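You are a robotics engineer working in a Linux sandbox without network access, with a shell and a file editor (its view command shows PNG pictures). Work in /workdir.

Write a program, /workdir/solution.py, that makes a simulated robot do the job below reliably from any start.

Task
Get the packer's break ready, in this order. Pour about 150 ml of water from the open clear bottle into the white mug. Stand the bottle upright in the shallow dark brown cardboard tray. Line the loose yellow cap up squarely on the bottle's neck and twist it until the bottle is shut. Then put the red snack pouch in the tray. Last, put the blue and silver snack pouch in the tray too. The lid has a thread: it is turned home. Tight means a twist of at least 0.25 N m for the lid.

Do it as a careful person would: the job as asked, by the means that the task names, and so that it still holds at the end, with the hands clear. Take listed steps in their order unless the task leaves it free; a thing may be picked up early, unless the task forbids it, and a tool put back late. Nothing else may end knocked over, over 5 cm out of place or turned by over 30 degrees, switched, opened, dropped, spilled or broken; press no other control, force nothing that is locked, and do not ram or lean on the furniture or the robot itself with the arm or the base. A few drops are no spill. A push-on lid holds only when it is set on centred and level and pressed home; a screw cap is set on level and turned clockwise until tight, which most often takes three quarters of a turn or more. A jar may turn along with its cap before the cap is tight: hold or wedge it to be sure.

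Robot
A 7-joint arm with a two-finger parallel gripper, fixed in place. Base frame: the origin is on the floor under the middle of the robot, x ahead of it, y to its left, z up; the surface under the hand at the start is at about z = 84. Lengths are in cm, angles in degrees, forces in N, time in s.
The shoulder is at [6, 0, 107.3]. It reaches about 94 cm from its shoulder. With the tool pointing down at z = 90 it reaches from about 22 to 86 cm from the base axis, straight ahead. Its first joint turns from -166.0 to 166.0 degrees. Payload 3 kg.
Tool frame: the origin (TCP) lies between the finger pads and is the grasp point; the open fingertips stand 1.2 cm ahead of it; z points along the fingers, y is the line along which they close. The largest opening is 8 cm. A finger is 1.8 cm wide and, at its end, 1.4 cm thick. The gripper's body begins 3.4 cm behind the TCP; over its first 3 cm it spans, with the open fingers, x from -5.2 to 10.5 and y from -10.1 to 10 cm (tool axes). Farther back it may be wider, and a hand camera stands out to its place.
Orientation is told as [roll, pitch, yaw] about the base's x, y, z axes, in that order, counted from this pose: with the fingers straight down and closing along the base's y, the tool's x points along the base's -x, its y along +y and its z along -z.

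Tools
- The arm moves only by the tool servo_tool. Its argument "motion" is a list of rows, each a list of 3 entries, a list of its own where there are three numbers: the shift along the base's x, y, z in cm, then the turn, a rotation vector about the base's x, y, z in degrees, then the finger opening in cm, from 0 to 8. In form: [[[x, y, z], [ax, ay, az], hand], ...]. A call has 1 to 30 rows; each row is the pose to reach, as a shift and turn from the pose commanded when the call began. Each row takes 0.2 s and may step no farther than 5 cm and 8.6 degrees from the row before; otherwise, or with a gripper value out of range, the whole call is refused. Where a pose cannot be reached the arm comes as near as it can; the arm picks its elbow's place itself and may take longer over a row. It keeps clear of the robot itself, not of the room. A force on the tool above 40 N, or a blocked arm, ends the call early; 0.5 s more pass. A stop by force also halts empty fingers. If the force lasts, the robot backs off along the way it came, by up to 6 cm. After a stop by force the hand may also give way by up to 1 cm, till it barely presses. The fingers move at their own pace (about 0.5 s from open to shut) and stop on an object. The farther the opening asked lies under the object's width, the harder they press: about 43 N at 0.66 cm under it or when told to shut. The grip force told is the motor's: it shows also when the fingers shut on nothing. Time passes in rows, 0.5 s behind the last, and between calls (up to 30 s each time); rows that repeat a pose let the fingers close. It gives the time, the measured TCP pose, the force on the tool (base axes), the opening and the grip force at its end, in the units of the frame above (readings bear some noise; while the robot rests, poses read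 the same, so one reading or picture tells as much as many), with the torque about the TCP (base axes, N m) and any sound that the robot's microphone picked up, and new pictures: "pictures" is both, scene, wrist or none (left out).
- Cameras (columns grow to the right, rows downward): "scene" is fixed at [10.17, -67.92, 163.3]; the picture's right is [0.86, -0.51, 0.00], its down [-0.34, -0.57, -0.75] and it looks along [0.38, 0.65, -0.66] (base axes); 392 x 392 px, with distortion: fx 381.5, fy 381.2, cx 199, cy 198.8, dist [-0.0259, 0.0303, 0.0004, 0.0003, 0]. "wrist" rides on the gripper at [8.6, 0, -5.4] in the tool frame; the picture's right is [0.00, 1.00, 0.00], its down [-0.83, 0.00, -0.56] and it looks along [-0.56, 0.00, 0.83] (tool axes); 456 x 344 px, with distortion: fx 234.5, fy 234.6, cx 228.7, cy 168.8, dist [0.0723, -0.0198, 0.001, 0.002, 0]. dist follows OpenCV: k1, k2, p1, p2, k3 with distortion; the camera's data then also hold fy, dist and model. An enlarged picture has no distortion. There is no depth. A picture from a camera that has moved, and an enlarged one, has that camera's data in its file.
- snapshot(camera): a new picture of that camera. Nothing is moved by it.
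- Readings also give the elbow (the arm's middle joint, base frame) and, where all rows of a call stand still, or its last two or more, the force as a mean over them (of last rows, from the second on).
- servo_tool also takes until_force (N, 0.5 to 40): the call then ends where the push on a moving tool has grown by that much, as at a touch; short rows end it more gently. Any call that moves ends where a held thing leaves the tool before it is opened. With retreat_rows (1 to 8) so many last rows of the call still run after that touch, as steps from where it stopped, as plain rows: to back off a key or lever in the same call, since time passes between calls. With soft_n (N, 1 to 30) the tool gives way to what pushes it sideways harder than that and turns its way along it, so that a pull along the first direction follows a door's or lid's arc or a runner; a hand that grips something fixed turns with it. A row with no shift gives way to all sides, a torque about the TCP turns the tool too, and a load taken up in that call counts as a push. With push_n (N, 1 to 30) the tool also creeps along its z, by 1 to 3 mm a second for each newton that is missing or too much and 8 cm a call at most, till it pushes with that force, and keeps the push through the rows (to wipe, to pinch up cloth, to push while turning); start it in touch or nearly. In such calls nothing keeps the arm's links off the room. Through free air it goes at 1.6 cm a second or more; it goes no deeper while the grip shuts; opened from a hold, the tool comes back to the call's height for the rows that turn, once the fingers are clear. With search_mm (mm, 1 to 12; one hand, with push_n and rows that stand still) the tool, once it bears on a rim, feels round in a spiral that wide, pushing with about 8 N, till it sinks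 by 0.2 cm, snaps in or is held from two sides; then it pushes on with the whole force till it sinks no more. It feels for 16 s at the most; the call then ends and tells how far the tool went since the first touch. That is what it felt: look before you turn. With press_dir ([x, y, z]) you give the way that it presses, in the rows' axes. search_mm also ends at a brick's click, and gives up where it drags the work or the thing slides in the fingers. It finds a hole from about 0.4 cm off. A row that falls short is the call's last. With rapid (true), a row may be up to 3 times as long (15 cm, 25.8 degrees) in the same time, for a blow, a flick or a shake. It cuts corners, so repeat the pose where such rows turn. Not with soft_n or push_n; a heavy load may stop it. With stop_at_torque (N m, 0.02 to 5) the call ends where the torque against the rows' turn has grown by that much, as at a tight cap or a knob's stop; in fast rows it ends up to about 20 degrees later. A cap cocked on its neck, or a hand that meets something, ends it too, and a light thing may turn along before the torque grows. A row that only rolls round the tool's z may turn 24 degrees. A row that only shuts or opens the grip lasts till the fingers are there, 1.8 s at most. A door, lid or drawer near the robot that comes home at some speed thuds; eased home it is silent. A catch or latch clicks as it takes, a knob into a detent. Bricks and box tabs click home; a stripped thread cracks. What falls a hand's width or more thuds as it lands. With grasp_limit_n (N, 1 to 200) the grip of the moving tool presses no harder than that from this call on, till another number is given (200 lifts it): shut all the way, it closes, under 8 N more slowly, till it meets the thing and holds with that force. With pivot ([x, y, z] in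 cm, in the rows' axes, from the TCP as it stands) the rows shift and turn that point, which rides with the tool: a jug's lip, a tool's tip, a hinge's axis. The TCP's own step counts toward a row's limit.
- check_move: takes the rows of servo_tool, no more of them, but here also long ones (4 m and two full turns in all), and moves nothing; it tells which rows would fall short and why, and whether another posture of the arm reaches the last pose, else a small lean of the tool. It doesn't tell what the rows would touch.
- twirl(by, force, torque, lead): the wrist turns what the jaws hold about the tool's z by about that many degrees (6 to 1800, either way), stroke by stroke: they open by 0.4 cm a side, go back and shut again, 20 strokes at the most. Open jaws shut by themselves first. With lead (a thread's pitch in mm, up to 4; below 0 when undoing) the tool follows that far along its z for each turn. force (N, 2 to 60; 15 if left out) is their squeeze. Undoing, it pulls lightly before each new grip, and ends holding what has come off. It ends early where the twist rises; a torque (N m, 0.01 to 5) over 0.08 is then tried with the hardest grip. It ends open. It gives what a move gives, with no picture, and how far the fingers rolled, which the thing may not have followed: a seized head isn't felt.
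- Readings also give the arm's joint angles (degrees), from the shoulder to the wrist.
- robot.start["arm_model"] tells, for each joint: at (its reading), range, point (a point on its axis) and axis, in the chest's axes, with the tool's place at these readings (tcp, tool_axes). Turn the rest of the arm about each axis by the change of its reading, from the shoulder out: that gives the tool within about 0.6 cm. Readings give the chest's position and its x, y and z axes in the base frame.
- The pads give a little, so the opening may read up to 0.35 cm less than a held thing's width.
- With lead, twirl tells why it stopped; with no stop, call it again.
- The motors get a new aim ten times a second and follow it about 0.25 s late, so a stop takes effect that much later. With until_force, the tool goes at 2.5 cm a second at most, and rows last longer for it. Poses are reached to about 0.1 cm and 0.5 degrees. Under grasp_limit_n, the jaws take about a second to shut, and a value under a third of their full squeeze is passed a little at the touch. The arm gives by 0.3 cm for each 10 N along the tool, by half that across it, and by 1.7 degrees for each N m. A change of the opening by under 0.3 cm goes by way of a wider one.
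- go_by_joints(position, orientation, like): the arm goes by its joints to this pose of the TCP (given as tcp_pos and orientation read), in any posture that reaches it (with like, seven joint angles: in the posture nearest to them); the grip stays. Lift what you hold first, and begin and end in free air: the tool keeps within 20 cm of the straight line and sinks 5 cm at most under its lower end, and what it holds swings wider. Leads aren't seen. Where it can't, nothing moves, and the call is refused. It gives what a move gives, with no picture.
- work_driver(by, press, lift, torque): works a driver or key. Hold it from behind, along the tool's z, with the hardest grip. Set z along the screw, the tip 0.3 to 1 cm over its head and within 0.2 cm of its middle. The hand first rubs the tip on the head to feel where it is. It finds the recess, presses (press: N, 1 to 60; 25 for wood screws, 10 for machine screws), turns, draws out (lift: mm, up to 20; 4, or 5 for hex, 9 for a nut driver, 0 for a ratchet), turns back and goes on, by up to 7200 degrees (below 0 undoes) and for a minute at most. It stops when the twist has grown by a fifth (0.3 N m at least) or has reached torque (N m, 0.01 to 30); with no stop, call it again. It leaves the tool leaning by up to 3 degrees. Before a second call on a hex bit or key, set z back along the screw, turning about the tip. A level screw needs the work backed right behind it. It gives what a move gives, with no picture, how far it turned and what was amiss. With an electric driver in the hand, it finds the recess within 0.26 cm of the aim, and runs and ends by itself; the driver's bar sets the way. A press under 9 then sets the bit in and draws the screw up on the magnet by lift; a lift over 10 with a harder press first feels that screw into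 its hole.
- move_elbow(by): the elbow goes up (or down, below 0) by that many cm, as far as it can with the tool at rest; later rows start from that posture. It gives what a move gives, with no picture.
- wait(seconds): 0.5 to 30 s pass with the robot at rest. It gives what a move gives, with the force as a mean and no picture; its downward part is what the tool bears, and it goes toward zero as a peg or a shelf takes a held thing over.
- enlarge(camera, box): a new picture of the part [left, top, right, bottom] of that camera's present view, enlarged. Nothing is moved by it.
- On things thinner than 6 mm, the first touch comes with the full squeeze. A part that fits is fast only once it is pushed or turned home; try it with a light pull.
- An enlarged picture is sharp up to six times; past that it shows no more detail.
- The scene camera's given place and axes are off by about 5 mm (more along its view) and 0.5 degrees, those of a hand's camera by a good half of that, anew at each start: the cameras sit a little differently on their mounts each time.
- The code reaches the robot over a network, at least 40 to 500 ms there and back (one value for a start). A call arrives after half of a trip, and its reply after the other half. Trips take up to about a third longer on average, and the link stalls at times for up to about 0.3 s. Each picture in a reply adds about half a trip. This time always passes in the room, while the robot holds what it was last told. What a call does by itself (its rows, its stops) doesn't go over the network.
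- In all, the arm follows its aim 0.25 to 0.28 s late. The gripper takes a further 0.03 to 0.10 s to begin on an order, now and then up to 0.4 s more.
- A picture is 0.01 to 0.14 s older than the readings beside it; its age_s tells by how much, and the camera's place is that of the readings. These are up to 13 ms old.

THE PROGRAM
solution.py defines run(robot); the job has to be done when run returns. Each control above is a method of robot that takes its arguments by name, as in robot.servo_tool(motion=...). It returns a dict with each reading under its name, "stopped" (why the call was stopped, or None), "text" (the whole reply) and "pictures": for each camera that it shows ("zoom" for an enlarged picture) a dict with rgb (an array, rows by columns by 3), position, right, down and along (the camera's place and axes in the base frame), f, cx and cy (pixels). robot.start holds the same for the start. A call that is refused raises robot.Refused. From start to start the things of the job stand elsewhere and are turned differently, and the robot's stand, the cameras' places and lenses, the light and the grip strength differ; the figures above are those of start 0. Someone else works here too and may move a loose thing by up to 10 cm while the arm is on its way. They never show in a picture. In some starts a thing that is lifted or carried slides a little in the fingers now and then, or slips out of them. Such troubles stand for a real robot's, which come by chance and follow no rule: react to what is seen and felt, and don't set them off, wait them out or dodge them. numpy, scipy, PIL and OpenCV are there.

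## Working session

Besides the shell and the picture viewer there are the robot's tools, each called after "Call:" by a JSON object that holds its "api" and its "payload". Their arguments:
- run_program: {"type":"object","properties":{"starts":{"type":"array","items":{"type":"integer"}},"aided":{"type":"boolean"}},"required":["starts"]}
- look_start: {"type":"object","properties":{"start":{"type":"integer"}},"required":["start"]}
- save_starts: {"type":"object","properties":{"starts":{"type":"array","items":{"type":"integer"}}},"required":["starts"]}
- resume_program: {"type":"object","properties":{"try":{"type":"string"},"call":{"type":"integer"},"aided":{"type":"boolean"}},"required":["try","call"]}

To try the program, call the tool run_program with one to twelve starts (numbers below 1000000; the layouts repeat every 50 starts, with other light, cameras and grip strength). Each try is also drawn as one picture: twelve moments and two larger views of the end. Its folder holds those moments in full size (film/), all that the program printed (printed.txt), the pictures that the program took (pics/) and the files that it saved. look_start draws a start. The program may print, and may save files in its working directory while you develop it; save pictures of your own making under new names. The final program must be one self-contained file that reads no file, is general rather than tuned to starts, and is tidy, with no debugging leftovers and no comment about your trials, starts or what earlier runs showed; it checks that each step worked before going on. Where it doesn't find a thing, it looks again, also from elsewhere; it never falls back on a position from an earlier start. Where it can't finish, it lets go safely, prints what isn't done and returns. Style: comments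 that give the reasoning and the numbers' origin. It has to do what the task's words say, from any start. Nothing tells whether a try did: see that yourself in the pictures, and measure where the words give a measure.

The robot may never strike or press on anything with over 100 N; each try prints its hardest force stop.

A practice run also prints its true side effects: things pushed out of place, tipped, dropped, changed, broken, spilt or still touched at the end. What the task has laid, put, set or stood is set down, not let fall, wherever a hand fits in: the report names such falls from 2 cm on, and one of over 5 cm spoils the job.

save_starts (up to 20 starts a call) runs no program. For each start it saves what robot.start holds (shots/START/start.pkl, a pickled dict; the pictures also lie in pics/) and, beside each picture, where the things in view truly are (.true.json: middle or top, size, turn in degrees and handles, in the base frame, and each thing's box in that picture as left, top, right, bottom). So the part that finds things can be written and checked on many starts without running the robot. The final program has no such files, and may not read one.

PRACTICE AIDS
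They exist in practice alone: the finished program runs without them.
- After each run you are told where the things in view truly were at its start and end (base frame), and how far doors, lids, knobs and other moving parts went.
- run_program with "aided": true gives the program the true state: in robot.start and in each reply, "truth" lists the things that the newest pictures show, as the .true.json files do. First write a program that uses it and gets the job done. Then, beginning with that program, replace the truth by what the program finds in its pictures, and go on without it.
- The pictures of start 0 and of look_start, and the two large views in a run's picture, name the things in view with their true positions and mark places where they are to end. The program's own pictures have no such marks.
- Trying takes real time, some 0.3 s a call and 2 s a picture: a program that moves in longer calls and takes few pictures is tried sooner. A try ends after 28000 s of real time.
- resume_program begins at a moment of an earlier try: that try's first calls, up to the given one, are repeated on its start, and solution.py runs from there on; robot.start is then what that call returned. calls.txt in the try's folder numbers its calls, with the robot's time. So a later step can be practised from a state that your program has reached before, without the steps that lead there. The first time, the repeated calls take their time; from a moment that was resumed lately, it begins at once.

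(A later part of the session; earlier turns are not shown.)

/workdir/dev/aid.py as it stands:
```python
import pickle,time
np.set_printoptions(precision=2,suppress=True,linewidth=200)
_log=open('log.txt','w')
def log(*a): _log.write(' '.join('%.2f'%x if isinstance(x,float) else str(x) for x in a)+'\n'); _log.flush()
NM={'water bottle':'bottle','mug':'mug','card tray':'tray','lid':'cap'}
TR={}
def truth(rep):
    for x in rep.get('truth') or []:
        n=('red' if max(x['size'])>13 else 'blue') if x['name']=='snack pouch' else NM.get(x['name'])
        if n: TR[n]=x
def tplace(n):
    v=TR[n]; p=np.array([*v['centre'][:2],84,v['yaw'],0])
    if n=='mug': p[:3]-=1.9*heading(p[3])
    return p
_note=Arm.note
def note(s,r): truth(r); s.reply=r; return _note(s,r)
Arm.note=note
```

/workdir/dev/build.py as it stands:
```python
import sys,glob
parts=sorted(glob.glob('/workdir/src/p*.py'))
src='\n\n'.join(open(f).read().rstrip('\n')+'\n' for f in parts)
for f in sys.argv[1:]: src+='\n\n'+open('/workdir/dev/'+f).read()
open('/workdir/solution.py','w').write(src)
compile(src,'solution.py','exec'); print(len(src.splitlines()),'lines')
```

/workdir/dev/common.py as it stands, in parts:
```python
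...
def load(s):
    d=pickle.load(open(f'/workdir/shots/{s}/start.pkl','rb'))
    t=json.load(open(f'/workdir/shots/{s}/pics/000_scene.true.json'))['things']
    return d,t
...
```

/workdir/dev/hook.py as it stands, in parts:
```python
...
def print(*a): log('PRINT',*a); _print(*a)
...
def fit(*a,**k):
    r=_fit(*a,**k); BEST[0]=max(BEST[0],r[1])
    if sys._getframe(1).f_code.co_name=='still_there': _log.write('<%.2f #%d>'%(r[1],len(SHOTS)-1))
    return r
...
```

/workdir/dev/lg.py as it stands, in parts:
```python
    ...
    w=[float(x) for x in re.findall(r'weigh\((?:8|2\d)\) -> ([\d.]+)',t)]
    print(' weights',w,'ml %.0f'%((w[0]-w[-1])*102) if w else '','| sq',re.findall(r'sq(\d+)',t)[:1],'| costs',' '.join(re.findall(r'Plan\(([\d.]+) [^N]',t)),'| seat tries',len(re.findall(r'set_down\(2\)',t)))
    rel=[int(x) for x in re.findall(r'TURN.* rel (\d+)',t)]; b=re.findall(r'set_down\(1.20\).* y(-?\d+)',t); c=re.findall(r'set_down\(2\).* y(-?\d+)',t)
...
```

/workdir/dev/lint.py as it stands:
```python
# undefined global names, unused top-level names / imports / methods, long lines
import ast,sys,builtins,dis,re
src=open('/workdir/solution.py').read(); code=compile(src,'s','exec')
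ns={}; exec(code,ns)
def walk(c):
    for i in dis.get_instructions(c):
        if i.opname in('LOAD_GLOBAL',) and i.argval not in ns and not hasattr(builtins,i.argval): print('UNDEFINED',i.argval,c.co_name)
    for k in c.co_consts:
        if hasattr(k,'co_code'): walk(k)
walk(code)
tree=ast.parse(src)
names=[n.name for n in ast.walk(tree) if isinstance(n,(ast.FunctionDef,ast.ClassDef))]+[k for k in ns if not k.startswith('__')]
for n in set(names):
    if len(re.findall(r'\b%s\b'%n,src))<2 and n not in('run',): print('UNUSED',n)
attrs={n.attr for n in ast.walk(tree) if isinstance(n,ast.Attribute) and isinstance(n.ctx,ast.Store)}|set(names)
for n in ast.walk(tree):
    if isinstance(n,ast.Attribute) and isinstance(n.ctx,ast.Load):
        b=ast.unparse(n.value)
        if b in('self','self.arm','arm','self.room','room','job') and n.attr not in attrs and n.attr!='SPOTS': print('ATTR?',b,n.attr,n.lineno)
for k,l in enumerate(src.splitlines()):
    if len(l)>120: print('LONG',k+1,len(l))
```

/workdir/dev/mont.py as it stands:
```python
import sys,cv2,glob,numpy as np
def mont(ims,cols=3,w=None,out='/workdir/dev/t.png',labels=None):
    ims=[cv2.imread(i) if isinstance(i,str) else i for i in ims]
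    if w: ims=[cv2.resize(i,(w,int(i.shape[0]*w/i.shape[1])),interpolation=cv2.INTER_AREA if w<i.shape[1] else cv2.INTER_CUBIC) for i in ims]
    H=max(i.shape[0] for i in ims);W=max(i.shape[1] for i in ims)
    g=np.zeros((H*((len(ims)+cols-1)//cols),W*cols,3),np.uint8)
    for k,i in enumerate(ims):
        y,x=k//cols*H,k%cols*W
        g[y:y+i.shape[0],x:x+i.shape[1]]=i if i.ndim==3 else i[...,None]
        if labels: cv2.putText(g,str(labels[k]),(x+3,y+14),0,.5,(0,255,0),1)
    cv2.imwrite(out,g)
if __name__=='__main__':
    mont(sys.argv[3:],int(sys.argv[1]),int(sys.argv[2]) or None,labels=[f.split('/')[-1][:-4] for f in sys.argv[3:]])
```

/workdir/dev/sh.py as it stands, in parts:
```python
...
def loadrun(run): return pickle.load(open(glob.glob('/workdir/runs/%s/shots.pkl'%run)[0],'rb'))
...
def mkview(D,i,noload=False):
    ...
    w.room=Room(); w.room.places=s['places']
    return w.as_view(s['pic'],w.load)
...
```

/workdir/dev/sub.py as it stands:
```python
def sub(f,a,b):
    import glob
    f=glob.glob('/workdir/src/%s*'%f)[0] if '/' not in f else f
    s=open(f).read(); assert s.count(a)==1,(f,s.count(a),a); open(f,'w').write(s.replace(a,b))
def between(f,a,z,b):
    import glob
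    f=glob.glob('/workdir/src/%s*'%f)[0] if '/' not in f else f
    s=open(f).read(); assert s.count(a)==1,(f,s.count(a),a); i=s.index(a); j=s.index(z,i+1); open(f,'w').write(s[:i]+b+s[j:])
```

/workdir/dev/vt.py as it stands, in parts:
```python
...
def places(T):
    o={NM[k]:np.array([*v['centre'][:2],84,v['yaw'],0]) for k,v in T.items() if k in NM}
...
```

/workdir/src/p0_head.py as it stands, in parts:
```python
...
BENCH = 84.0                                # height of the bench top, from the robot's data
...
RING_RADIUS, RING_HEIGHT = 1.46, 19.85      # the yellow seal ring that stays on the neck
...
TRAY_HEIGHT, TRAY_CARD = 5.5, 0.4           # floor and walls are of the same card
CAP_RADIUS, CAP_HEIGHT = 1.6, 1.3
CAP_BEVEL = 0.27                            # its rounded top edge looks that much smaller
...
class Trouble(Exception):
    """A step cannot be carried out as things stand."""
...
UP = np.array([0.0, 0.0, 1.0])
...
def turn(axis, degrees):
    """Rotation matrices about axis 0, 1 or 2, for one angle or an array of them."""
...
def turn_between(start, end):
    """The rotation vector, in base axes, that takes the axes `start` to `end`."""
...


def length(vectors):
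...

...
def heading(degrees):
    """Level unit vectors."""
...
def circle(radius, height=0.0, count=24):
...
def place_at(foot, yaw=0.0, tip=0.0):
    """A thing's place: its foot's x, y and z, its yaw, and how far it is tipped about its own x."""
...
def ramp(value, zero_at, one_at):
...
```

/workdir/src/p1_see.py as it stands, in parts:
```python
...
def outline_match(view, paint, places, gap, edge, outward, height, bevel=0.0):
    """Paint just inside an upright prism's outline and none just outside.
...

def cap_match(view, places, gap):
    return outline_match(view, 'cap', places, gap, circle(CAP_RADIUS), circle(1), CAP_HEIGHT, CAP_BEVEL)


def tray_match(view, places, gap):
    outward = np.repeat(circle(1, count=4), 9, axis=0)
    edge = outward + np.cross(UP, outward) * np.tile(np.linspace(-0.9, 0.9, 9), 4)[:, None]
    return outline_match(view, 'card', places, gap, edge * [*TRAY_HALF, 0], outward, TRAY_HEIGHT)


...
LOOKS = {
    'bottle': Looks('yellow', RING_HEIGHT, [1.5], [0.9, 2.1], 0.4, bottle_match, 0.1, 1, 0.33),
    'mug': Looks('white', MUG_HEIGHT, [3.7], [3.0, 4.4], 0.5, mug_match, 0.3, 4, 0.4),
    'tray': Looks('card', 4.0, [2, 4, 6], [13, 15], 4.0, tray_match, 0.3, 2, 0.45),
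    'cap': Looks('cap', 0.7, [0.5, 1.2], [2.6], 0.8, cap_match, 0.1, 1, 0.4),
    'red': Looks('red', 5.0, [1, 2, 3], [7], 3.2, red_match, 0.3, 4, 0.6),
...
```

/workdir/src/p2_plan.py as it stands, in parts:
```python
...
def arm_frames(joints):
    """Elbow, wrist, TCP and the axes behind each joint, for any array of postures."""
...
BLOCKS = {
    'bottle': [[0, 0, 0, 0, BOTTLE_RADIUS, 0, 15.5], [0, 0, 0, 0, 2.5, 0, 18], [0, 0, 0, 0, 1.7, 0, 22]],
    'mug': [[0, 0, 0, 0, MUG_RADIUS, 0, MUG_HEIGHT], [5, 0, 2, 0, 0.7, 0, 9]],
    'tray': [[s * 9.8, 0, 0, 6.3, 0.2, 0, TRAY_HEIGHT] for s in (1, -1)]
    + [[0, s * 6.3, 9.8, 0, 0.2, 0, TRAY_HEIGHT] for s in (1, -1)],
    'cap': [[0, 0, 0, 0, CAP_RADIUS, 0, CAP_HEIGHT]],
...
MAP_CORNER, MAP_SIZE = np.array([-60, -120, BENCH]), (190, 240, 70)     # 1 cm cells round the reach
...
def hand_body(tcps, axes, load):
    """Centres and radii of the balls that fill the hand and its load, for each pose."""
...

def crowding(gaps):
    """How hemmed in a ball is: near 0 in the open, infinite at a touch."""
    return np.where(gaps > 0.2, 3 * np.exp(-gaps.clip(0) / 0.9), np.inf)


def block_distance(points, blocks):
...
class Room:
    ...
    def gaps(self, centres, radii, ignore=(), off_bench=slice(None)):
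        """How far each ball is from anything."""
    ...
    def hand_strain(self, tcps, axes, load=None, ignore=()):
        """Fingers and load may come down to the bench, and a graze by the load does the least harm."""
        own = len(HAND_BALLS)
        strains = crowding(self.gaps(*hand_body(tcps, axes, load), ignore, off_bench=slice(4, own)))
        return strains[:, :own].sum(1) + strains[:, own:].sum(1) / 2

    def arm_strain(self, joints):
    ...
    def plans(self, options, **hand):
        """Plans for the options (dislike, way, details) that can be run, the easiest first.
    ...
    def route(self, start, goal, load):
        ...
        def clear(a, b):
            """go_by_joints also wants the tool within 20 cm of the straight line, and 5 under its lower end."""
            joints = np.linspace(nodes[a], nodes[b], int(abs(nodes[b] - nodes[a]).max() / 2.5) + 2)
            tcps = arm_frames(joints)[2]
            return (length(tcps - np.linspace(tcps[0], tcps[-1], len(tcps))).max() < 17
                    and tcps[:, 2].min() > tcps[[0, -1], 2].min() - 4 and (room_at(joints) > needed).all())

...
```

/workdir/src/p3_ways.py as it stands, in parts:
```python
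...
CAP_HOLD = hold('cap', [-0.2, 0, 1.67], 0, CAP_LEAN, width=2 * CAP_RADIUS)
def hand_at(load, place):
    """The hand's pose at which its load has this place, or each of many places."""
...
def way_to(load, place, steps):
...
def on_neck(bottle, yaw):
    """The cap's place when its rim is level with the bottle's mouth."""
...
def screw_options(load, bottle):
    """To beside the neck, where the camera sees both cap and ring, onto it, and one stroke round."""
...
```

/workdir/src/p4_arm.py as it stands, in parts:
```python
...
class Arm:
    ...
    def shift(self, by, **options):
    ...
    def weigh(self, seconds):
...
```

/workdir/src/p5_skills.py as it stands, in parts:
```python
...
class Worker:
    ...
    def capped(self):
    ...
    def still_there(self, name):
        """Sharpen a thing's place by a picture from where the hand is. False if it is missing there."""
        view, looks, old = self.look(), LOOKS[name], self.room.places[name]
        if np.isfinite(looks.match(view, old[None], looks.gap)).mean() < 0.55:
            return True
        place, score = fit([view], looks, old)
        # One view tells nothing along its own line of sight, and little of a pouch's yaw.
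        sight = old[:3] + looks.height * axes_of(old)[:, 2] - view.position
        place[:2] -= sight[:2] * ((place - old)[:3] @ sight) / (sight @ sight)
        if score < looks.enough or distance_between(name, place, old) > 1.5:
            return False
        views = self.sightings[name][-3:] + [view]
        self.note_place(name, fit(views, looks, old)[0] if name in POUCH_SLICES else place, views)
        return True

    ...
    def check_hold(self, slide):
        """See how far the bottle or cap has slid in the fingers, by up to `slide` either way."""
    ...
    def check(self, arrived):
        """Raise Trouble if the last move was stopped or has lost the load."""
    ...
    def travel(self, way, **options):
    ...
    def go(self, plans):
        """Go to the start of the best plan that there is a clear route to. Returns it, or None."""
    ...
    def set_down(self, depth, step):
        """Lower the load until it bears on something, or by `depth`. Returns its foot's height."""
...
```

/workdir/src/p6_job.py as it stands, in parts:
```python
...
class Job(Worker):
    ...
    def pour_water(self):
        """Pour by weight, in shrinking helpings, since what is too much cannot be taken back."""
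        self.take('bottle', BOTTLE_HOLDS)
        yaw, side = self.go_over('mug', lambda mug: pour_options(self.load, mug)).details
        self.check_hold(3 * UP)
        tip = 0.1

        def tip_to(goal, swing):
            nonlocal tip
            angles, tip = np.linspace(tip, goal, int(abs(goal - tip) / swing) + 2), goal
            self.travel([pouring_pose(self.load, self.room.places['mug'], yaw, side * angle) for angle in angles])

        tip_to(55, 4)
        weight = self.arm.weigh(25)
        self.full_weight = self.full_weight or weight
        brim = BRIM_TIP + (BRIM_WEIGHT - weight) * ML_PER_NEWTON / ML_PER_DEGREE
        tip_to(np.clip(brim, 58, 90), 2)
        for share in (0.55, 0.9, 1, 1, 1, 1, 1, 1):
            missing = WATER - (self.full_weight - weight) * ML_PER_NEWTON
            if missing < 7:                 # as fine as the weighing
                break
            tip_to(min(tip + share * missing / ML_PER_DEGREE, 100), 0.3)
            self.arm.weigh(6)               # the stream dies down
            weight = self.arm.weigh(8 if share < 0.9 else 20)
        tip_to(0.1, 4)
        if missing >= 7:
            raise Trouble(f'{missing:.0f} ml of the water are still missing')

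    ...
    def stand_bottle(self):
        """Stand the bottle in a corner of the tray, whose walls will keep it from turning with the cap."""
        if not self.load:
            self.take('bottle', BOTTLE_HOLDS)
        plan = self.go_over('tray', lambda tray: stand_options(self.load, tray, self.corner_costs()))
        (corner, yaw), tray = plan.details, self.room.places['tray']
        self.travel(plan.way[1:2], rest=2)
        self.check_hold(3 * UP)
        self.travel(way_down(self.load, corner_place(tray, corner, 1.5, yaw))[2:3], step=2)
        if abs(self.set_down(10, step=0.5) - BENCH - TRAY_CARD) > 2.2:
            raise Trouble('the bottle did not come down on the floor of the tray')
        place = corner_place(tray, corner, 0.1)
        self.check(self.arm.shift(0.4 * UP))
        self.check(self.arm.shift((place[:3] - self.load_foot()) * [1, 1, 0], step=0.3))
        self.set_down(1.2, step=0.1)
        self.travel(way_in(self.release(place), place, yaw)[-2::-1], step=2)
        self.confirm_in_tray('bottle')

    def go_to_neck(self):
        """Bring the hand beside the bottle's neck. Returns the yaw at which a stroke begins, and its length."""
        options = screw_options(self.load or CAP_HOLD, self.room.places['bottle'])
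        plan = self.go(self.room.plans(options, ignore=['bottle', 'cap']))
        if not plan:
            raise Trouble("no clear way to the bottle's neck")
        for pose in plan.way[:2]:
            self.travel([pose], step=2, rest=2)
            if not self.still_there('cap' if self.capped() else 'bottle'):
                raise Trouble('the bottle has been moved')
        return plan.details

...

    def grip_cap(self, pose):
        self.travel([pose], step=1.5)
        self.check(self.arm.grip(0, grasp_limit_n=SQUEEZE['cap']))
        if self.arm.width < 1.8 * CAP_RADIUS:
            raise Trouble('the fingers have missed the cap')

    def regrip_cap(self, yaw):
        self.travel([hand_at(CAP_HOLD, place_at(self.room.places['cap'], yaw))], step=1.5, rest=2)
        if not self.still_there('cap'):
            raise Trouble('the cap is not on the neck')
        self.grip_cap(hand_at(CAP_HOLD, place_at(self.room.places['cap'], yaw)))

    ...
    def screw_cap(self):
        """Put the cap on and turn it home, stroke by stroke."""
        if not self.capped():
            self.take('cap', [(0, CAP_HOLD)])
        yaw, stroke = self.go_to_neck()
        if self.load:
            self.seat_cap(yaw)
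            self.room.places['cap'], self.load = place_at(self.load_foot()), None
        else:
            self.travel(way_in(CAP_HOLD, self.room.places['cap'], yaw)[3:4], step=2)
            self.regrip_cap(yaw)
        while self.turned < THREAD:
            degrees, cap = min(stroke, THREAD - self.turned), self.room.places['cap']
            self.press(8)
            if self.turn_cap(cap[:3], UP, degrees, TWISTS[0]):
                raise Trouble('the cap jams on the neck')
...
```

View /workdir/dev/t.png

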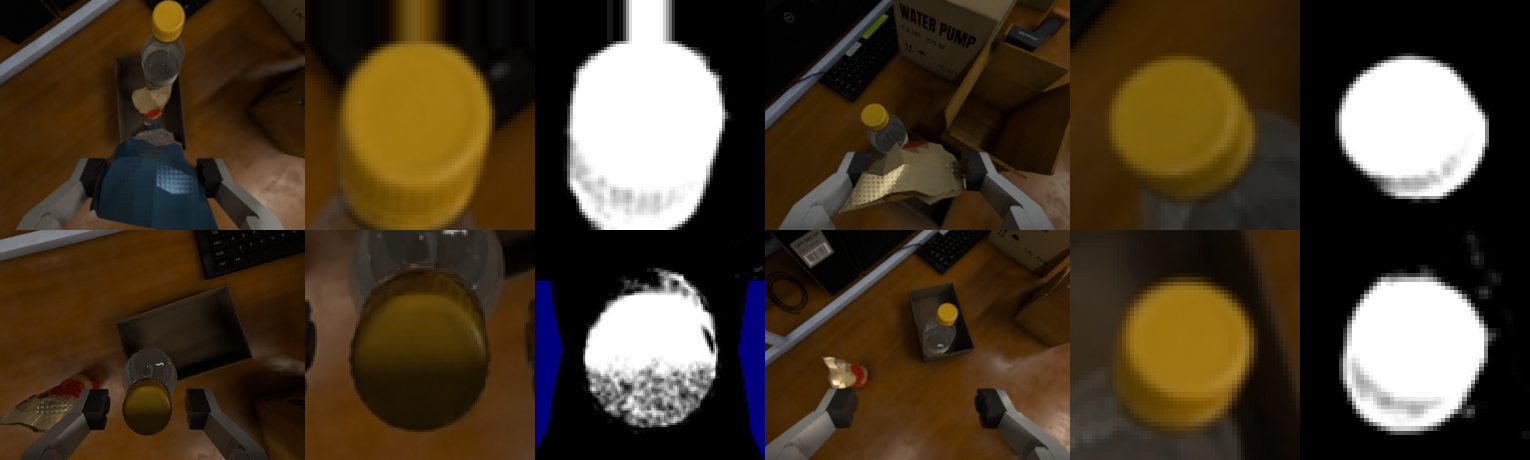

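```bash
cd /workdir; cat > dev/t20.py <<'E'
from sh import *
def cm(low):
    def f(view, places, gap):
        skirt=max(places[0,2]-low,0)
        return outline_match(view,'cap',places-[0,0,skirt,0,0],gap,circle(CAP_RADIUS),circle(1),CAP_HEIGHT+skirt,CAP_BEVEL)
    return f
R=[]
for run in ('021_start15','021_start25','021_start7','021_start13','019_start30','019_start2'):
    D=loadrun(run)
    for i,s in enumerate(D['shots']):
        if 'cap' not in s['places'] or s['places']['cap'][2]<100: continue
        v=mkview(D,i); p=s['places']['cap'].copy(); p[:2]=s['T']['bottle']['centre'][:2]
        if np.isfinite(cap_match(v,p[None],.1)).mean()<.55: continue
        row=[length(v.position-p[:3])]
        for low in (200,104.25,104.1,103.95):
            q,sc=fit([v],LOOKS['cap']._replace(match=cm(low)),p); row+=[sc,length((q-p)[:2])]
        R.append(row)
R=np.array(R)
for a,b in ((0,14),(14,26),(26,99)):
    m=(R[:,0]>a)&(R[:,0]<=b); print(m.sum()); print(R[m].min(0)); print(np.median(R[m],0)); print(np.percentile(R[m],90,axis=0))
E
cd dev; python3 t20.py
```

```text
58
[9.3  0.47 0.05 0.45 0.02 0.46 0.02 0.46 0.02]
[11.72  0.61  0.17  0.61  0.15  0.6   0.14  0.6   0.15]
[13.5   0.69  0.3   0.78  0.25  0.8   0.26  0.81  0.28]
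77
[14.01  0.43  0.05  0.44  0.02  0.44  0.01  0.44  0.02]
[19.51  0.58  0.26  0.7   0.18  0.73  0.21  0.73  0.24]
[25.31  0.72  0.4   0.83  0.28  0.85  0.29  0.89  0.33]
7
[29.53  0.47  0.12  0.65  0.1   0.74  0.06  0.72  0.09]
[33.75  0.6   0.51  0.81  0.12  0.88  0.21  0.93  0.26]
[51.97  0.69  1.18  0.94  0.69  0.98  0.52  0.96  0.91]
```

```bash
cd /workdir/dev; cat > e.py <<'E'
from sub import *
between('p1','def cap_match','def tray_match','''def cap_match(view, places, gap):
    """On the bottle, the ring right under the cap makes its outline longer."""
    over_ring = places[0, 2] - (BENCH + TRAY_CARD + RING_HEIGHT)
    skirt = over_ring if 0 < over_ring < 1.5 else 0
    return outline_match(view, 'cap', places - place_at(skirt * UP), gap, circle(CAP_RADIUS), circle(1),
                         CAP_HEIGHT + skirt, CAP_BEVEL)


''')
sub('p5','if score < looks.enough or','if score < 0.75 * looks.enough or')
sub('p2','''def crowding(gaps):
    """How hemmed in a ball is: near 0 in the open, infinite at a touch."""
    return np.where(gaps > 0.2, 3 * np.exp(-gaps.clip(0) / 0.9), np.inf)
''','''def crowding(gaps, least=0.2):
    """How hemmed in a ball is: near 0 in the open, steep at a graze, infinite under the least gap."""
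    return np.where(gaps > least, 3 * np.exp(-gaps.clip(0) / 0.9) + 40 * ramp(gaps, 0.2, -0.4), np.inf)
''')
sub('p2','''        strains = crowding(self.gaps(*hand_body(tcps, axes, load), ignore, off_bench=slice(4, own)))
        return strains[:, :own].sum(1) + strains[:, own:].sum(1) / 2
''','''        gaps = self.gaps(*hand_body(tcps, axes, load), ignore, off_bench=slice(4, own))
        return crowding(gaps[:, :own]).sum(1) + crowding(gaps[:, own:], least=-0.4).sum(1) / 2
''')
sub('p2','''            """go_by_joints also wants the tool within 20 cm of the straight line, and 5 under its lower end."""
            joints = np.linspace(nodes[a], nodes[b], int(abs(nodes[b] - nodes[a]).max() / 2.5) + 2)
            tcps = arm_frames(joints)[2]
            return (length(tcps - np.linspace(tcps[0], tcps[-1], len(tcps))).max() < 17
''','''            """go_by_joints strays by 20 cm, sinks by 5 at most, and won't turn the tool the long way round."""
            joints = np.linspace(nodes[a], nodes[b], int(abs(nodes[b] - nodes[a]).max() / 2.5) + 2)
            _, _, tcps, (*_, axes) = arm_frames(joints)
            return (length(tcps - np.linspace(tcps[0], tcps[-1], len(tcps))).max() < 17
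                    and length(turn_between(axes[:-1], axes[1:])).sum() < 200
''')
between('p6','    def go_to_neck','    def grip_cap','''    def look_at_neck(self, pose):
        self.travel([pose], step=1.5, rest=2)
        if not self.still_there('cap' if self.capped() else 'bottle'):
            raise Trouble("the bottle's top is not where it was")

    def seat_cap(self, yaw, beside):
        """Centred, the cap sinks by 6.5 mm before it meets the thread. 2 mm off, it stays on the rim.

        So it is tried at one spot after another: rubbing it about would drag the bottle along.
        """
        def sinks(offset, heights):
            neck = on_neck(self.room.places['bottle'][:3] + offset, yaw)
            for height in heights:          # each move takes up what the last has missed
                self.travel(way_to(self.load, neck, [(0, height)]), step=1.5)
            return neck[2] - 0.05 - self.set_down(heights[-1] + 1.5, step=0.1)

        def has_risen(by):
            self.load = self.load._replace(foot=self.load.foot + by * UP @ self.arm.axes)

        # The cap may have slid in the fingers. A touch well off the middle tells its height, and
        # only with that known can one picture tell the rest.
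        has_risen(sinks(0.7 * heading(yaw + 90), [2]))
        self.check(self.arm.shift(1.5 * UP))
        self.look_at_neck(beside)
        self.check_hold(heading(yaw))
        for offset in [0, *circle(0.15, count=4), 0, *circle(0.3, count=8)]:
            depth = sinks(offset, [1.5, 0.9, 0.4])
            if 0.35 < depth < 1.2:
                self.turned = 0
                return
            has_risen(min(depth, 0))
        raise Trouble('the cap does not go over the neck')

''')
sub('p6','''        self.travel([hand_at(CAP_HOLD, place_at(self.room.places['cap'], yaw))], step=1.5, rest=2)
        if not self.still_there('cap'):
            raise Trouble('the cap is not on the neck')
''','''        self.look_at_neck(hand_at(CAP_HOLD, place_at(self.room.places['cap'], yaw)))
''')
sub('p6','''        yaw, stroke = self.go_to_neck()
        if self.load:
            self.seat_cap(yaw)
''','''        options = screw_options(self.load or CAP_HOLD, self.room.places['bottle'])
        plan = self.go(self.room.plans(options, ignore=['bottle', 'cap']))
        if not plan:
            raise Trouble("no clear way to the bottle's neck")
        yaw, stroke = plan.details
        self.look_at_neck(plan.way[0])
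        if self.load:
            self.seat_cap(yaw, plan.way[1])
''')
sub('p6','''            self.travel(plan.way[1:2], rest=2)
            if not self.still_there('cap'):
                raise Trouble('the bottle has been moved')
''','''            self.look_at_neck(plan.way[1])
''')
sub('p6','(0.55, 0.9, 1, 1, 1, 1, 1, 1)','(0.6, 0.8, 0.9, 1, 1, 1, 1, 1)')
sub('p6','self.arm.weigh(8 if share < 0.9 else 20)','self.arm.weigh(20)')
E
python3 e.py; cd ..; python3 dev/build.py; python3 dev/lint.py; python3 dev/build.py aid.py hook.py
```

```text
1596 lines
1694 lines
```

Call:
{"api": "run_program", "payload": {"starts": [1,8,9,31], "aided": true}}

```text
start 1: the program ran to its end; ended at 691 s after 336 calls; force stops 0; side effects: none; picture: runs/022_start1/film.png
truly, at the start (base frame, cm): water bottle middle [31.7, 22.5, 94.6], turned 96.0 degrees; mug middle [28.2, 33.8, 88.7], turned -129.0 degrees; card tray inside top [70.3, 59.9, 84.4], turned 100.0 degrees; snack pouch middle [45.3, 42.5, 91.1], turned 80.0 degrees; card tray middle [70.3, 59.9, 86.7], turned 100.0 degrees; snack pouch middle [44.4, 28.2, 89.5], turned 132.0 degrees; small carton front flap middle [75.1, 13.6, 99.5], turned to 104.0 degrees (shut 0.0, open 110.0)
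truly, at the end (base frame, cm): water bottle middle [74.6, 53.6, 95.0], turned 19.0 degrees; mug middle [28.2, 33.8, 88.7], turned -129.0 degrees; card tray inside top [70.8, 59.2, 84.4], turned 99.0 degrees; snack pouch middle [66.8, 64.4, 91.4], turned -58.0 degrees; card tray middle [70.8, 59.2, 86.7], turned 99.0 degrees; snack pouch middle [68.7, 52.9, 89.9], turned -68.0 degrees; lid middle [74.6, 53.6, 105.4], turned 128.0 degrees; small carton left flap middle [73.5, 24.5, 99.1], turned to 103.1 degrees (shut 0.0, open 110.0); ochre carton right flap middle [29.5, 92.3, 110.3], turned to 217.2 degrees (shut 0.0, open 150.0)
truly, parts that move: small carton front flap turns from 0 (shut) to 110 (open) degrees: 104 at the start, 104 to 104 on the way, 104 at the end; small carton left flap turns from 0 (shut) to 110 (open) degrees: 108 at the start, 103.1 to 108 on the way, 103.1 at the end; wide carton front flap turns from 0 (shut) to 150 (open) degrees: 221.2 at the start, 221.2 to 221.2 on the way, 221.2 at the end; huge carton front flap turns from 0 (shut) to 150 (open) degrees: 236 at the start, 236 to 236 on the way, 236 at the end; ochre carton front flap turns from 0 (shut) to 150 (open) degrees: 218.2 at the start, 218.2 to 218.2 on the way, 218.2 at the end; large carton front flap turns from 0 (shut) to 150 (open) degrees: 213.3 at the start, 213.3 to 213.3 on the way, 213.3 at the end; tall carton front flap turns from 0 (shut) to 150 (open) degrees: 211.3 at the start, 211.3 to 211.3 on the way, 211.3 at the end; ochre carton right flap turns from 0 (shut) to 150 (open) degrees: 217.2 at the start, 217.2 to 217.2 on the way, 217.2 at the end
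The break is ready.

start 8: the program ran to its end; ended at 724 s after 313 calls; force stops 0; side effects: none; picture: runs/022_start8/film.png
truly, at the start (base frame, cm): water bottle middle [49.4, 39.5, 94.6], turned -156.0 degrees; mug middle [44.0, 2.9, 88.7], turned 46.0 degrees; card tray inside top [85.9, 24.8, 84.4], turned 31.0 degrees; snack pouch middle [62.6, 40.7, 91.1], turned 59.0 degrees; card tray middle [85.9, 24.8, 86.7], turned 31.0 degrees; snack pouch middle [29.7, 23.0, 89.5], turned 55.0 degrees
truly, at the end (base frame, cm): water bottle middle [82.1, 19.0, 95.0], turned -138.0 degrees; mug middle [44.0, 2.9, 88.7], turned 46.0 degrees; card tray inside top [85.9, 24.7, 84.4], turned 31.0 degrees; snack pouch middle [90.0, 30.0, 91.4], turned 56.0 degrees; card tray middle [85.9, 24.7, 86.7], turned 31.0 degrees; snack pouch middle [81.2, 25.2, 89.9], turned -147.0 degrees; lid middle [82.1, 19.0, 105.4], turned 29.0 degrees; small carton left flap middle [59.5, 5.7, 99.0], turned to 108.0 degrees (shut 0.0, open 110.0); ctrl key middle [91.8, 4.8, 85.7], slid to -0.0 (shut 0.0, open 0.3); small carton back flap middle [66.2, -3.5, 99.5], turned to 102.0 degrees (shut 0.0, open 110.0); shift key middle [93.7, 4.0, 85.7], slid to -0.0 (shut 0.0, open 0.3); caps key middle [95.6, 4.5, 85.7], slid to -0.0 (shut 0.0, open 0.3); alt key middle [91.8, 1.9, 85.7], slid to -0.0 (shut 0.0, open 0.3); tab key middle [97.5, 4.8, 85.7], slid to -0.0 (shut 0.0, open 0.3); tick key middle [99.4, 5.2, 85.7], slid to -0.0 (shut 0.0, open 0.3); huge carton right flap middle [76.2, 81.6, 97.5], turned to 241.0 degrees (shut 0.0, open 150.0)
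truly, parts that move: medium carton left flap turns from 0 (shut) to 132 (open) degrees: 132 at the start, 132 to 132 on the way, 132 at the end; small carton right flap turns from 0 (shut) to 110 (open) degrees: 98 at the start, 98 to 98 on the way, 98 at the end; small carton front flap turns from 0 (shut) to 110 (open) degrees: 104 at the start, 104 to 104 on the way, 104 at the end; small carton back flap turns from 0 (shut) to 110 (open) degrees: 102 at the start, 102 to 102 on the way, 102 at the end; small carton left flap turns from 0 (shut) to 110 (open) degrees: 108 at the start, 108 to 108 on the way, 108 at the end; ctrl key slides from 0 (shut) to 3 (open) mm: -0 at the start, -0 to -0 on the way, -0 at the end; alt key slides from 0 (shut) to 3 (open) mm: -0 at the start, -0 to -0 on the way, -0 at the end; shift key slides from 0 (shut) to 3 (open) mm: -0 at the start, -0 to -0 on the way, -0 at the end
The break is ready.

start 9: the program ran to its end; ended at 737 s after 426 calls; force stops 0; side effects: none; picture: runs/022_start9/film.png
truly, at the start (base frame, cm): water bottle middle [21.3, 43.2, 94.6], turned 136.0 degrees; mug middle [53.5, 38.1, 88.7], turned -53.0 degrees; card tray inside top [63.1, 68.4, 84.4], turned -112.0 degrees; snack pouch middle [45.1, 52.9, 91.1], turned -43.0 degrees; card tray middle [63.1, 68.4, 86.7], turned -112.0 degrees; snack pouch middle [53.5, 15.8, 89.5], turned 23.0 degrees; small carton front flap middle [82.2, 13.6, 99.5], turned to 104.0 degrees (shut 0.0, open 110.0); small carton left flap middle [80.4, 24.9, 99.0], turned to 108.0 degrees (shut 0.0, open 110.0)
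truly, at the end (base frame, cm): water bottle middle [63.6, 61.4, 95.0], turned -102.0 degrees; mug middle [53.5, 38.1, 88.7], turned -53.0 degrees; card tray inside top [63.2, 68.3, 84.4], turned -112.0 degrees; snack pouch middle [59.8, 67.4, 91.4], turned -98.0 degrees; card tray middle [63.2, 68.3, 86.7], turned -112.0 degrees; snack pouch middle [53.5, 15.8, 89.5], turned 23.0 degrees; small carton left flap middle [80.4, 24.9, 99.0], turned to 108.0 degrees (shut 0.0, open 110.0); lid middle [63.6, 61.4, 105.4], turned 133.0 degrees; small carton front flap middle [82.2, 13.6, 99.5], turned to 104.0 degrees (shut 0.0, open 110.0)
truly, parts that move: small carton front flap turns from 0 (shut) to 110 (open) degrees: 104 at the start, 104 to 104 on the way, 104 at the end; small carton left flap turns from 0 (shut) to 110 (open) degrees: 108 at the start, 108 to 108 on the way, 108 at the end; ochre carton right flap turns from 0 (shut) to 150 (open) degrees: 217.2 at the start, 217.2 to 217.2 on the way, 217.2 at the end; large carton right flap turns from 0 (shut) to 150 (open) degrees: 214.3 at the start, 214.3 to 214.3 on the way, 214.3 at the end; tall carton right flap turns from 0 (shut) to 150 (open) degrees: 213.3 at the start, 213.3 to 213.3 on the way, 213.3 at the end; wide carton right flap turns from 0 (shut) to 150 (open) degrees: 226.2 at the start, 226.2 to 226.2 on the way, 226.2 at the end; wide carton front flap turns from 0 (shut) to 150 (open) degrees: 221.2 at the start, 221.2 to 221.2 on the way, 221.2 at the end; ochre carton front flap turns from 0 (shut) to 150 (open) degrees: 218.2 at the start, 218.2 to 218.2 on the way, 218.2 at the end
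Trouble: no spot in the tray can be reached
Trouble: no spot in the tray can be reached
Trouble: no spot in the tray can be reached
Trouble: no spot in the tray can be reached
Trouble: no spot in the tray can be reached
Not done: putting the blue pouch in the tray

start 31: the program ran to its end; ended at 532 s after 270 calls; force stops 0; side effects: none; picture: runs/022_start31/film.png
truly, at the start (base frame, cm): water bottle middle [31.3, 29.6, 94.6], turned 168.0 degrees; mug middle [47.5, 15.9, 88.7], turned -130.0 degrees; card tray inside top [42.0, 49.6, 84.4], turned 45.0 degrees; snack pouch middle [38.1, 66.3, 91.1], turned -147.0 degrees; card tray middle [42.0, 49.6, 86.7], turned 45.0 degrees; snack pouch middle [59.9, 9.3, 89.5], turned 169.0 degrees; small carton front flap middle [71.6, 17.1, 99.5], turned to 104.0 degrees (shut 0.0, open 110.0); small carton left flap middle [69.9, 28.4, 99.0], turned to 108.0 degrees (shut 0.0, open 110.0); small carton right flap middle [82.5, 15.8, 99.1], turned to 98.0 degrees (shut 0.0, open 110.0); small carton back flap middle [81.1, 26.7, 99.5], turned to 102.0 degrees (shut 0.0, open 110.0)
truly, at the end (base frame, cm): water bottle middle [35.4, 47.2, 95.0], turned 173.0 degrees; mug middle [47.5, 15.9, 88.7], turned -130.0 degrees; card tray inside top [41.9, 49.7, 84.4], turned 44.0 degrees; snack pouch middle [44.1, 55.9, 91.4], turned -90.0 degrees; card tray middle [41.9, 49.7, 86.7], turned 44.0 degrees; snack pouch middle [45.3, 48.8, 89.9], turned -151.0 degrees; lid middle [35.4, 47.2, 105.4], turned 57.0 degrees; small carton left flap middle [69.9, 28.4, 99.0], turned to 108.0 degrees (shut 0.0, open 110.0); small carton back flap middle [81.1, 26.7, 99.5], turned to 102.0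 degrees (shut 0.0, open 110.0); small carton middle [76.4, 21.9, 90.2], turned -45.0 degrees; small carton right flap middle [82.5, 15.8, 99.1], turned to 98.0 degrees (shut 0.0, open 110.0)
truly, parts that move: small carton front flap turns from 0 (shut) to 110 (open) degrees: 104 at the start, 104 to 104 on the way, 104 at the end; small carton left flap turns from 0 (shut) to 110 (open) degrees: 108 at the start, 108 to 108 on the way, 108 at the end; small carton right flap turns from 0 (shut) to 110 (open) degrees: 98 at the start, 98 to 98 on the way, 98 at the end; small carton back flap turns from 0 (shut) to 110 (open) degrees: 102 at the start, 102 to 102 on the way, 102 at the end; ochre carton right flap turns from 0 (shut) to 150 (open) degrees: 217.2 at the start, 217.2 to 217.2 on the way, 217.2 at the end; wide carton right flap turns from 0 (shut) to 150 (open) degrees: 226.2 at the start, 226.2 to 226.2 on the way, 226.2 at the end; huge carton right flap turns from 0 (shut) to 150 (open) degrees: 241 at the start, 241 to 241 on the way, 241 at the end
The break is ready.
```

```bash
cd /workdir; python3 dev/lg.py 022; cat dev/top.py | head -30; grep -n "go(\|corner_costs\|take\|put_aside\|make_room\|stow" runs/022_start9/log.txt | cut -c1-170 | tail -32 | head -24
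```

```text
== 022_start1
 min bot 0.62#14 mug 0.63#21 tra 0.68#29 cap 0.64#43 red 0.72#58 blu 1.14#68 sbot 0.56#16 scap 0.46#37 sred 0.80#50 sblu 1.30#65
 weights [4.09, 3.24, 2.83, 2.68] ml 144 | sq ['35'] | costs 0.4 0.7 0.8 11.0 0.7 4.3 11.7 11.6 13.5 7.6 11.2 | seat tries 0
 rel0  [37, 80, 124, 167, 207, 232, 251]
   ~~ POSTURE 84.30 [114. 9. -72. 82. -38. 98. -59.] [109. 7. -66. 81. -39. 99. -58.] None
    488 let_go() -> None 
   ~ POSTURE 511.20 [ 66. 3. -3. 128. -63. 57. -62.] [ 60. 3. 3. 128. -63. 57. -61.] None
   <0.80 #50> 540 still_there(red) -> False [44.93 42.46 84. 87.02 0. ] ERR -0.37 -0.04 7 
   ~~ POSTURE 628.70 [ 71. 2. -13. 121. -42. 87. -48.] [ 64. 2. -6. 121. -43. 87. -48.] None
   PRINT The break is ready.
== 022_start31
 min bot 0.59#14 mug 0.58#21 tra 0.71#52 cap 0.72#40 red 0.83#44 blu 1.03#60 sbot 0.80#16 scap 0.60#58 sred 0.81#45 sblu 1.16#55
 weights [4.08, 3.14, 2.64] ml 147 | sq ['30'] | costs 0.2 0.5 0.5 4.6 0.4 0.2 9.9 11.7 7.4 11.6 | seat tries 0
 rel0  [314, 53, 100, 116]
    374 let_go() -> None 
   <blu 1.03 #60> 526 inspect(blue) -> False [ 45.69 48.87 84.4 225.74 0. ] ERR 0.39 0.07 16 
   PRINT The break is ready.
== 022_start8
 min bot 0.75#14 mug 0.77#19 tra 0.63#51 cap 0.65#39 red 0.83#43 blu 1.15#59 sbot 0.75#16 scap 0.37#36 sred 0.59#46 sblu 1.31#56
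 weights [4.14, 3.23, 2.73] ml 144 | sq ['25'] | costs 0.1 0.6 8.4 0.4 1.8 12.6 16.9 6.6 9.4 | seat tries 0
 rel0  [0, 69, 133, 173, 193]
    533 let_go() -> None 
   PRINT The break is ready.
== 022_start9
 min bot 0.46#14 mug 0.51#19 tra 0.68#22 cap 0.65#88 red 0.73#50 blu 1.08#60 sbot 0.75#16 scap 0.54#54 sred 0.72#48
 weights [4.14, 3.2, 2.78, 2.69] ml 148 | sq ['28'] | costs 0.6 0.5 11.5 0.4 3.2 14.6 15.8 109.7 | seat tries 0
 rel0  [267, 311, 355, 40, 84, 108, 125]
   ~~ POSTURE 69.90 [ 93. 25. -25. 57. -60. 117. -59.] [ 75. 24. 4. 56. -72. 123. -57.] None
    475 let_go() -> None 
   <0.72 #48> 528 still_there(red) -> False [ 45.03 52.76 84. -44.02 0. ] ERR -0.07 -0.14 -1 
   ~ POSTURE 583.50 [ 91. 49. -47. 89. 24. 11. -162.] [ 90. 47. -45. 89. 17. 10. -158.] None
   PRINT Trouble: no spot in the tray can be reached
    609 let_go() -> None 
   PRINT Trouble: no spot in the tray can be reached
    640 let_go() -> None 
   PRINT Trouble: no spot in the tray can be reached
    672 let_go() -> None 
   PRINT Trouble: no spot in the tray can be reached
    704 let_go() -> None 
   PRINT Trouble: no spot in the tray can be reached
    737 let_go() -> None 
   PRINT Not done: putting the blue pouch in the tray
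from pt import *
from mont import mont
def top(r,k=3.4,q=None):
    xs=np.arange(110,-15,-1/k); ys=np.arange(-55,70,1/k)[::-1]+(20 if r.places['tray'][1]>20 else -10)
    G=np.stack(np.meshgrid(xs,ys,indexing='ij'),-1); H=(r.clutter<0).sum(2)
    h=ndimage.map_coordinates(H,np.moveaxis(G-MAP_CORNER[:2],-1,0),order=0); o=cv2.applyColorMap((h*5).astype(np.uint8),cv2.COLORMAP_TURBO); o[h==0]=30
    for n,c in dict(bottle=(255,255,0),mug=(255,255,255),tray=(60,100,160),cap=(0,255,255),red=(0,0,255),blue=(255,100,0)).items():
        if n in r.places:
            P=r.places[n]; o[block_distance((np.dstack([G,np.full(G.shape[:2],85)])-P[:3])@turn(2,P[3]),BLOCKS[n])<.1]=c
            if n in('red','blue'): o[block_distance((np.dstack([G,np.full(G.shape[:2],94.5)])-P[:3])@turn(2,P[3]),BLOCKS[n])<-.4]=255
    o[abs(length(G-[6,0])-80)<.15]=90; o[length(G-[6,0])<9]=150
    return o
if __name__=='__main__': S=list(map(int,sys.argv[1:])); mont([top(room_of(s)) for s in S],3,labels=S)
88:  484 make_room() -> None  cpu8
89:~~  496   go([241]) -> Plan(0.1 None q[ 89  12 -26 119 -62  45 -71])  
91:~~~~  521   go([5]) -> Plan(14.6 (red:-90/55,0) q[ -39   61  108  136 -111   55 -104])  
95:~  533    go([240]) -> Plan(0.3 None q[ -31   48   89  130 -114   41  -96])  
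97:~  542   go([3]) -> Plan(15.8 (red:-90/55,0) q[ -30  -17   70  123 -111  -16  -59])  
101:  555  take(red,[1]) -> None w6.02 sq10 foot[41.57 49.08 96.03] red[41.8, 49.2, 103.1] y-42 t1 cpu6
102:~~  569  go([13]) -> Plan(109.7 [ 59.74  67.42  84.4  -97.42   0.  ] q[  73   61  -36   35  -20   66 -107])  
106:  585   go([37]) -> Plan(0.9 None q[  91   49  -47   89   24   11 -162])  
108:~~  594   go([71]) -> Plan(6.3 None q[  81   47  -39   73  -14   30 -123])  
110:  595 stow(red,blue) -> None  cpu27
111:~  599   go([324]) -> Plan(0.2 None q[115  18 -81 120 -30  76 -61])  
114:  609 let_go() -> None  
115:~~  613  go([72]) -> Plan(6.2 None q[  81   47  -39   73  -14   30 -123])  
117:~  618  go([84]) -> Plan(1.1 None q[  68   35  -18   67  -37   54 -110])  
119:~  624  go([42]) -> Plan(0.8 None q[  59   36   -9   87  -51   16 -112])  
121:~  631   go([325]) -> Plan(0.2 None q[ 29 -12   9 139 -58  61 -64])  
124:  640 let_go() -> None  
125:~  644  go([71]) -> Plan(5.9 None q[  47   31    6   90 -100   21  -72])  
127:~  649  go([83]) -> Plan(1.1 None q[  38   28   19   77  -56   45 -113])  
129:~  654  go([37]) -> Plan(0.9 None q[  58   36   -9   87  -51   16 -112])  
131:~  662   go([325]) -> Plan(0.2 None q[ 27 -12  11 139 -57  61 -64])  
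134:  672 let_go() -> None  
135:~  675  go([71]) -> Plan(5.9 None q[  47   31    6   90 -100   21  -72])  
137:~  681  go([83]) -> Plan(1.1 None q[  38   28   19   77  -56   45 -113])  
```

View /workdir/runs/022_start1/film.png

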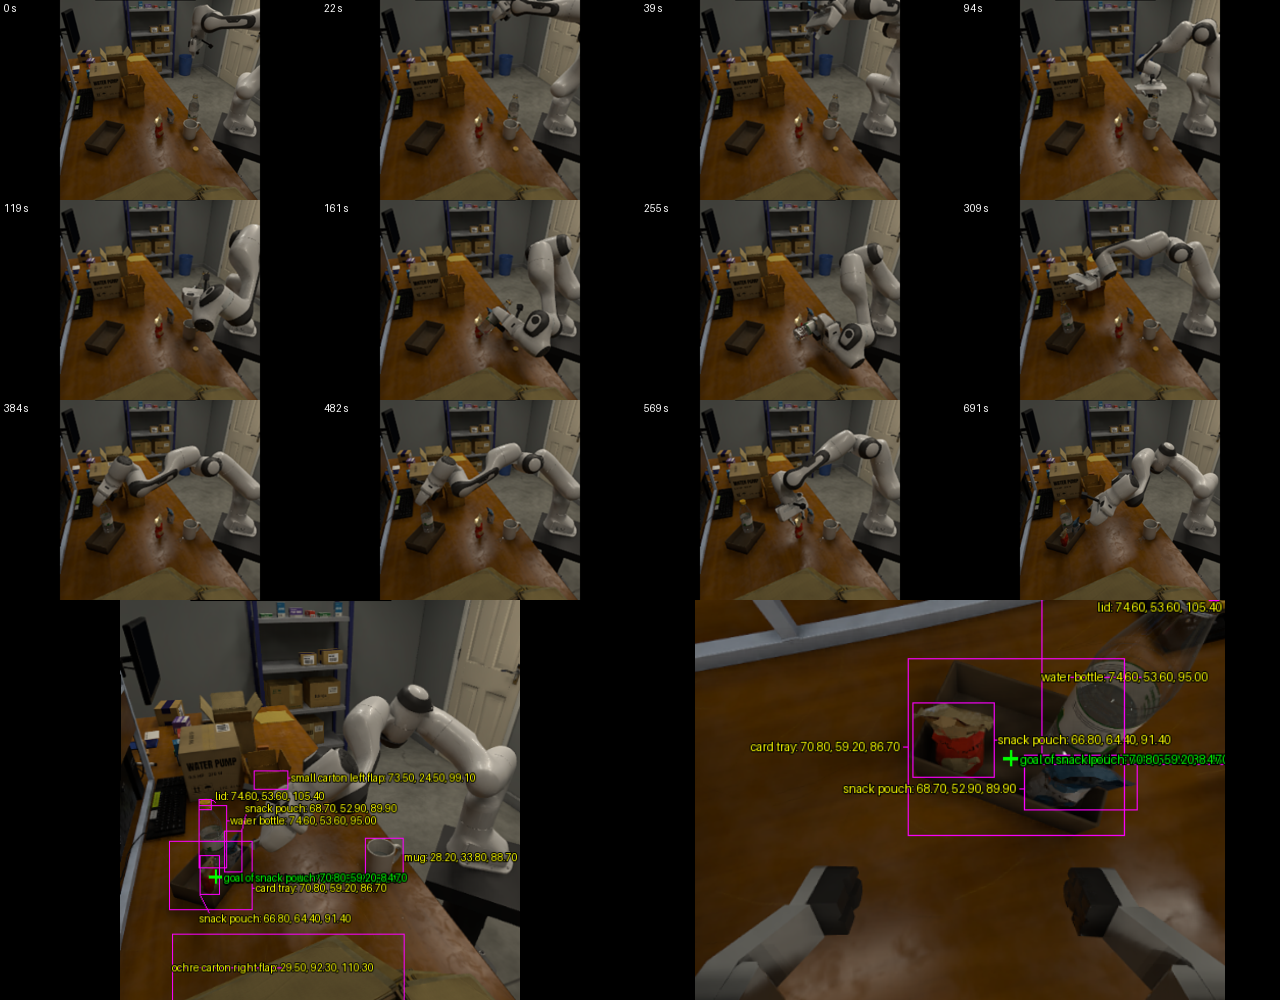

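```bash
cd /workdir/dev; sed -i 's/set_down\\(2\\)/set_down\\(1.90\\)/g; s/|go\\S+ -> None/| go\\S+ -> None/' lg.py; cat > tp.py <<'E'
from sh import *
def top(r,k=4,c=None,n=60):
    c=c if c is not None else r.places['tray'][:2]*.7
    xs=c[0]+np.arange(n,-n,-1/k); ys=c[1]+np.arange(n,-n,-1/k)
    G=np.stack(np.meshgrid(xs,ys,indexing='ij'),-1); H=(r.clutter<0.3).sum(2)
    h=ndimage.map_coordinates(H,np.moveaxis(G-MAP_CORNER[:2],-1,0),order=0); o=cv2.applyColorMap((h*5).clip(0,255).astype(np.uint8),cv2.COLORMAP_TURBO); o[h==0]=30
    for m,col in dict(bottle=(255,255,0),mug=(255,255,255),tray=(60,100,160),cap=(0,255,255),red=(0,0,255),blue=(255,100,0)).items():
        if m in r.places:
            P=r.places[m]; o[block_distance((np.dstack([G,np.full(G.shape[:2],85)])-P[:3])@turn(2,P[3]),BLOCKS[m])<.1]=col
            if m in('red','blue'): o[block_distance((np.dstack([G,np.full(G.shape[:2],95)])-P[:3])@turn(2,P[3]),BLOCKS[m])<-.3]=255
    o[abs(length(G-[6,0])-80)<.15]=90; o[length(G-[6,0])<9]=150
    return o
def hd(h): z=h.axes[2]; return '%d/%d'%(round(np.degrees(np.arctan2(-h.axes[1,0],h.axes[1,1]))),round(np.degrees(np.arccos(-z[2]))))
E
python3 - <<'E'
from tp import *
D=loadrun('022_start1'); print(D['H'].max())
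E
grep -n "go(\|corner_costs\|take(" ../runs/022_start1/log.txt | cut -c1-150; grep "corner_costs" ../runs/022_start9/log.txt
```

```text
0
9:~   89   go([52]) -> Plan(0.4 (bottle:180/90,120) q[ 57 -27 -61 147  53  98  50])  
13:  102  take(bottle,[2]) -> None w6.03 sq35 foot[34.2  17.43 96.07] bottle[34.4, 17.1, 106.7] y97 t1 
14:~  106   go([84]) -> Plan(0.3 None q[ 50 -12 -64 146  36 118  31])  
17:~~  116  go([31]) -> Plan(0.7 (-75,-1) q[ 76  20   2 105 -41 138 -32])  
19:~~  122   go([84]) -> Plan(0.2 None q[ 49  27  74 133 -93 120 -35])  
22:~  130  go([31]) -> Plan(0.8 (-30,1) q[ 10   8  78 131 -76 115 -41])  
33:~  264   go([37]) -> Plan(0.4 None q[ 54  39  33  97 -90 119 -45])  
36:  266  corner_costs() -> {(1, 1):100.00,(1, -1):100.00,(-1, 1):9.92,(-1, -1):8.25}  cpu8
37:~~~~~~  290  go([35]) -> Plan(11.0 ((-1,-1),75) q[ 35  40  -2  73 115  46  58])  
42:~~~  320   go([70]) -> Plan(0.2 None q[  62   39  -27   65  -25   44 -121])  
44:~  325   go([80]) -> Plan(0.1 None q[  72   47  -35   70  -23   39 -112])  
47:~  332   go([31]) -> Plan(0.7 (cap:180/34,-45) q[ 67   0  13 124 -28  79 -44])  
51:  348  take(cap,[1]) -> None w3.02 sq36 foot[20.23 46.02 96.08] cap[20.1, 46.2, 96.7] y-46 t1 
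52:~~  355  go([2]) -> Plan(4.3 (60,45) q[   0   45   54   70  -28   48 -193])  
76:  488  let_go() -> None  
77:~  492   go([65]) -> Plan(1.2 None q[  25   32   22   73  -52   39 -125])  
80:~  497   go([80]) -> Plan(0.3 None q[  44   36    2   79  -54   30 -110])  
84:  512   go([290]) -> Plan(0.1 None q[ 66   3  -3 128 -63  57 -62])  
86:~~  532   go([18]) -> Plan(11.7 (red:-90/38,0) q[ 37  33  -4  63  26 114  41])  
90:~  546    go([288]) -> Plan(0.1 None q[26 24  4 97 40 90 49])  
92:~  556   go([20]) -> Plan(11.6 (red:-90/38,0) q[ 29  26   5  75  26 104  50])  
96:  571  take(red,[6]) -> None w5.97 sq11 foot[48.4  41.6  95.54] red[48.8, 41.4, 102.6] y80 t0 cpu6
97:~~~~  587  go([33]) -> Plan(13.5 [ 67.27  64.59  84.4  -66.66   0.  ] q[  49   54   -1   39  -19   54 -148])  
100:~  602   go([70]) -> Plan(0.2 None q[  73   49  -34   75  -19   23 -122])  
102:~~~~  621   go([83]) -> Plan(2.1 None q[ -10   49   60   92 -124   15  -95])  
106:  630   go([291]) -> Plan(0.2 None q[ 71   2 -13 121 -42  87 -48])  
108:~  641   go([25]) -> Plan(7.6 (blue:-90/55,0) q[ 47  41 -10  58  -7 136 -17])  
112:  656  take(blue,[5]) -> None w5.98 sq11 foot[47.68 31.49 95.99] blue[48.0, 31.6, 101.6] y134 t1 
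113:~~  662  go([18]) -> Plan(11.2 [ 69.05  52.93  84.4  -66.33   0.  ] q[   4   41   49   84  -89   33 -107])  
116:~  678   go([122]) -> Plan(0.1 None q[ 39  31  10  86 -64  43 -93])  
118:~~  688   go([83]) -> Plan(2.8 None q[  -5   68   81   81 -108   53 -120])  
  229  corner_costs() -> {(1, 1):100.00,(1, -1):100.00,(-1, 1):9.40,(-1, -1):8.44}  cpu8
```

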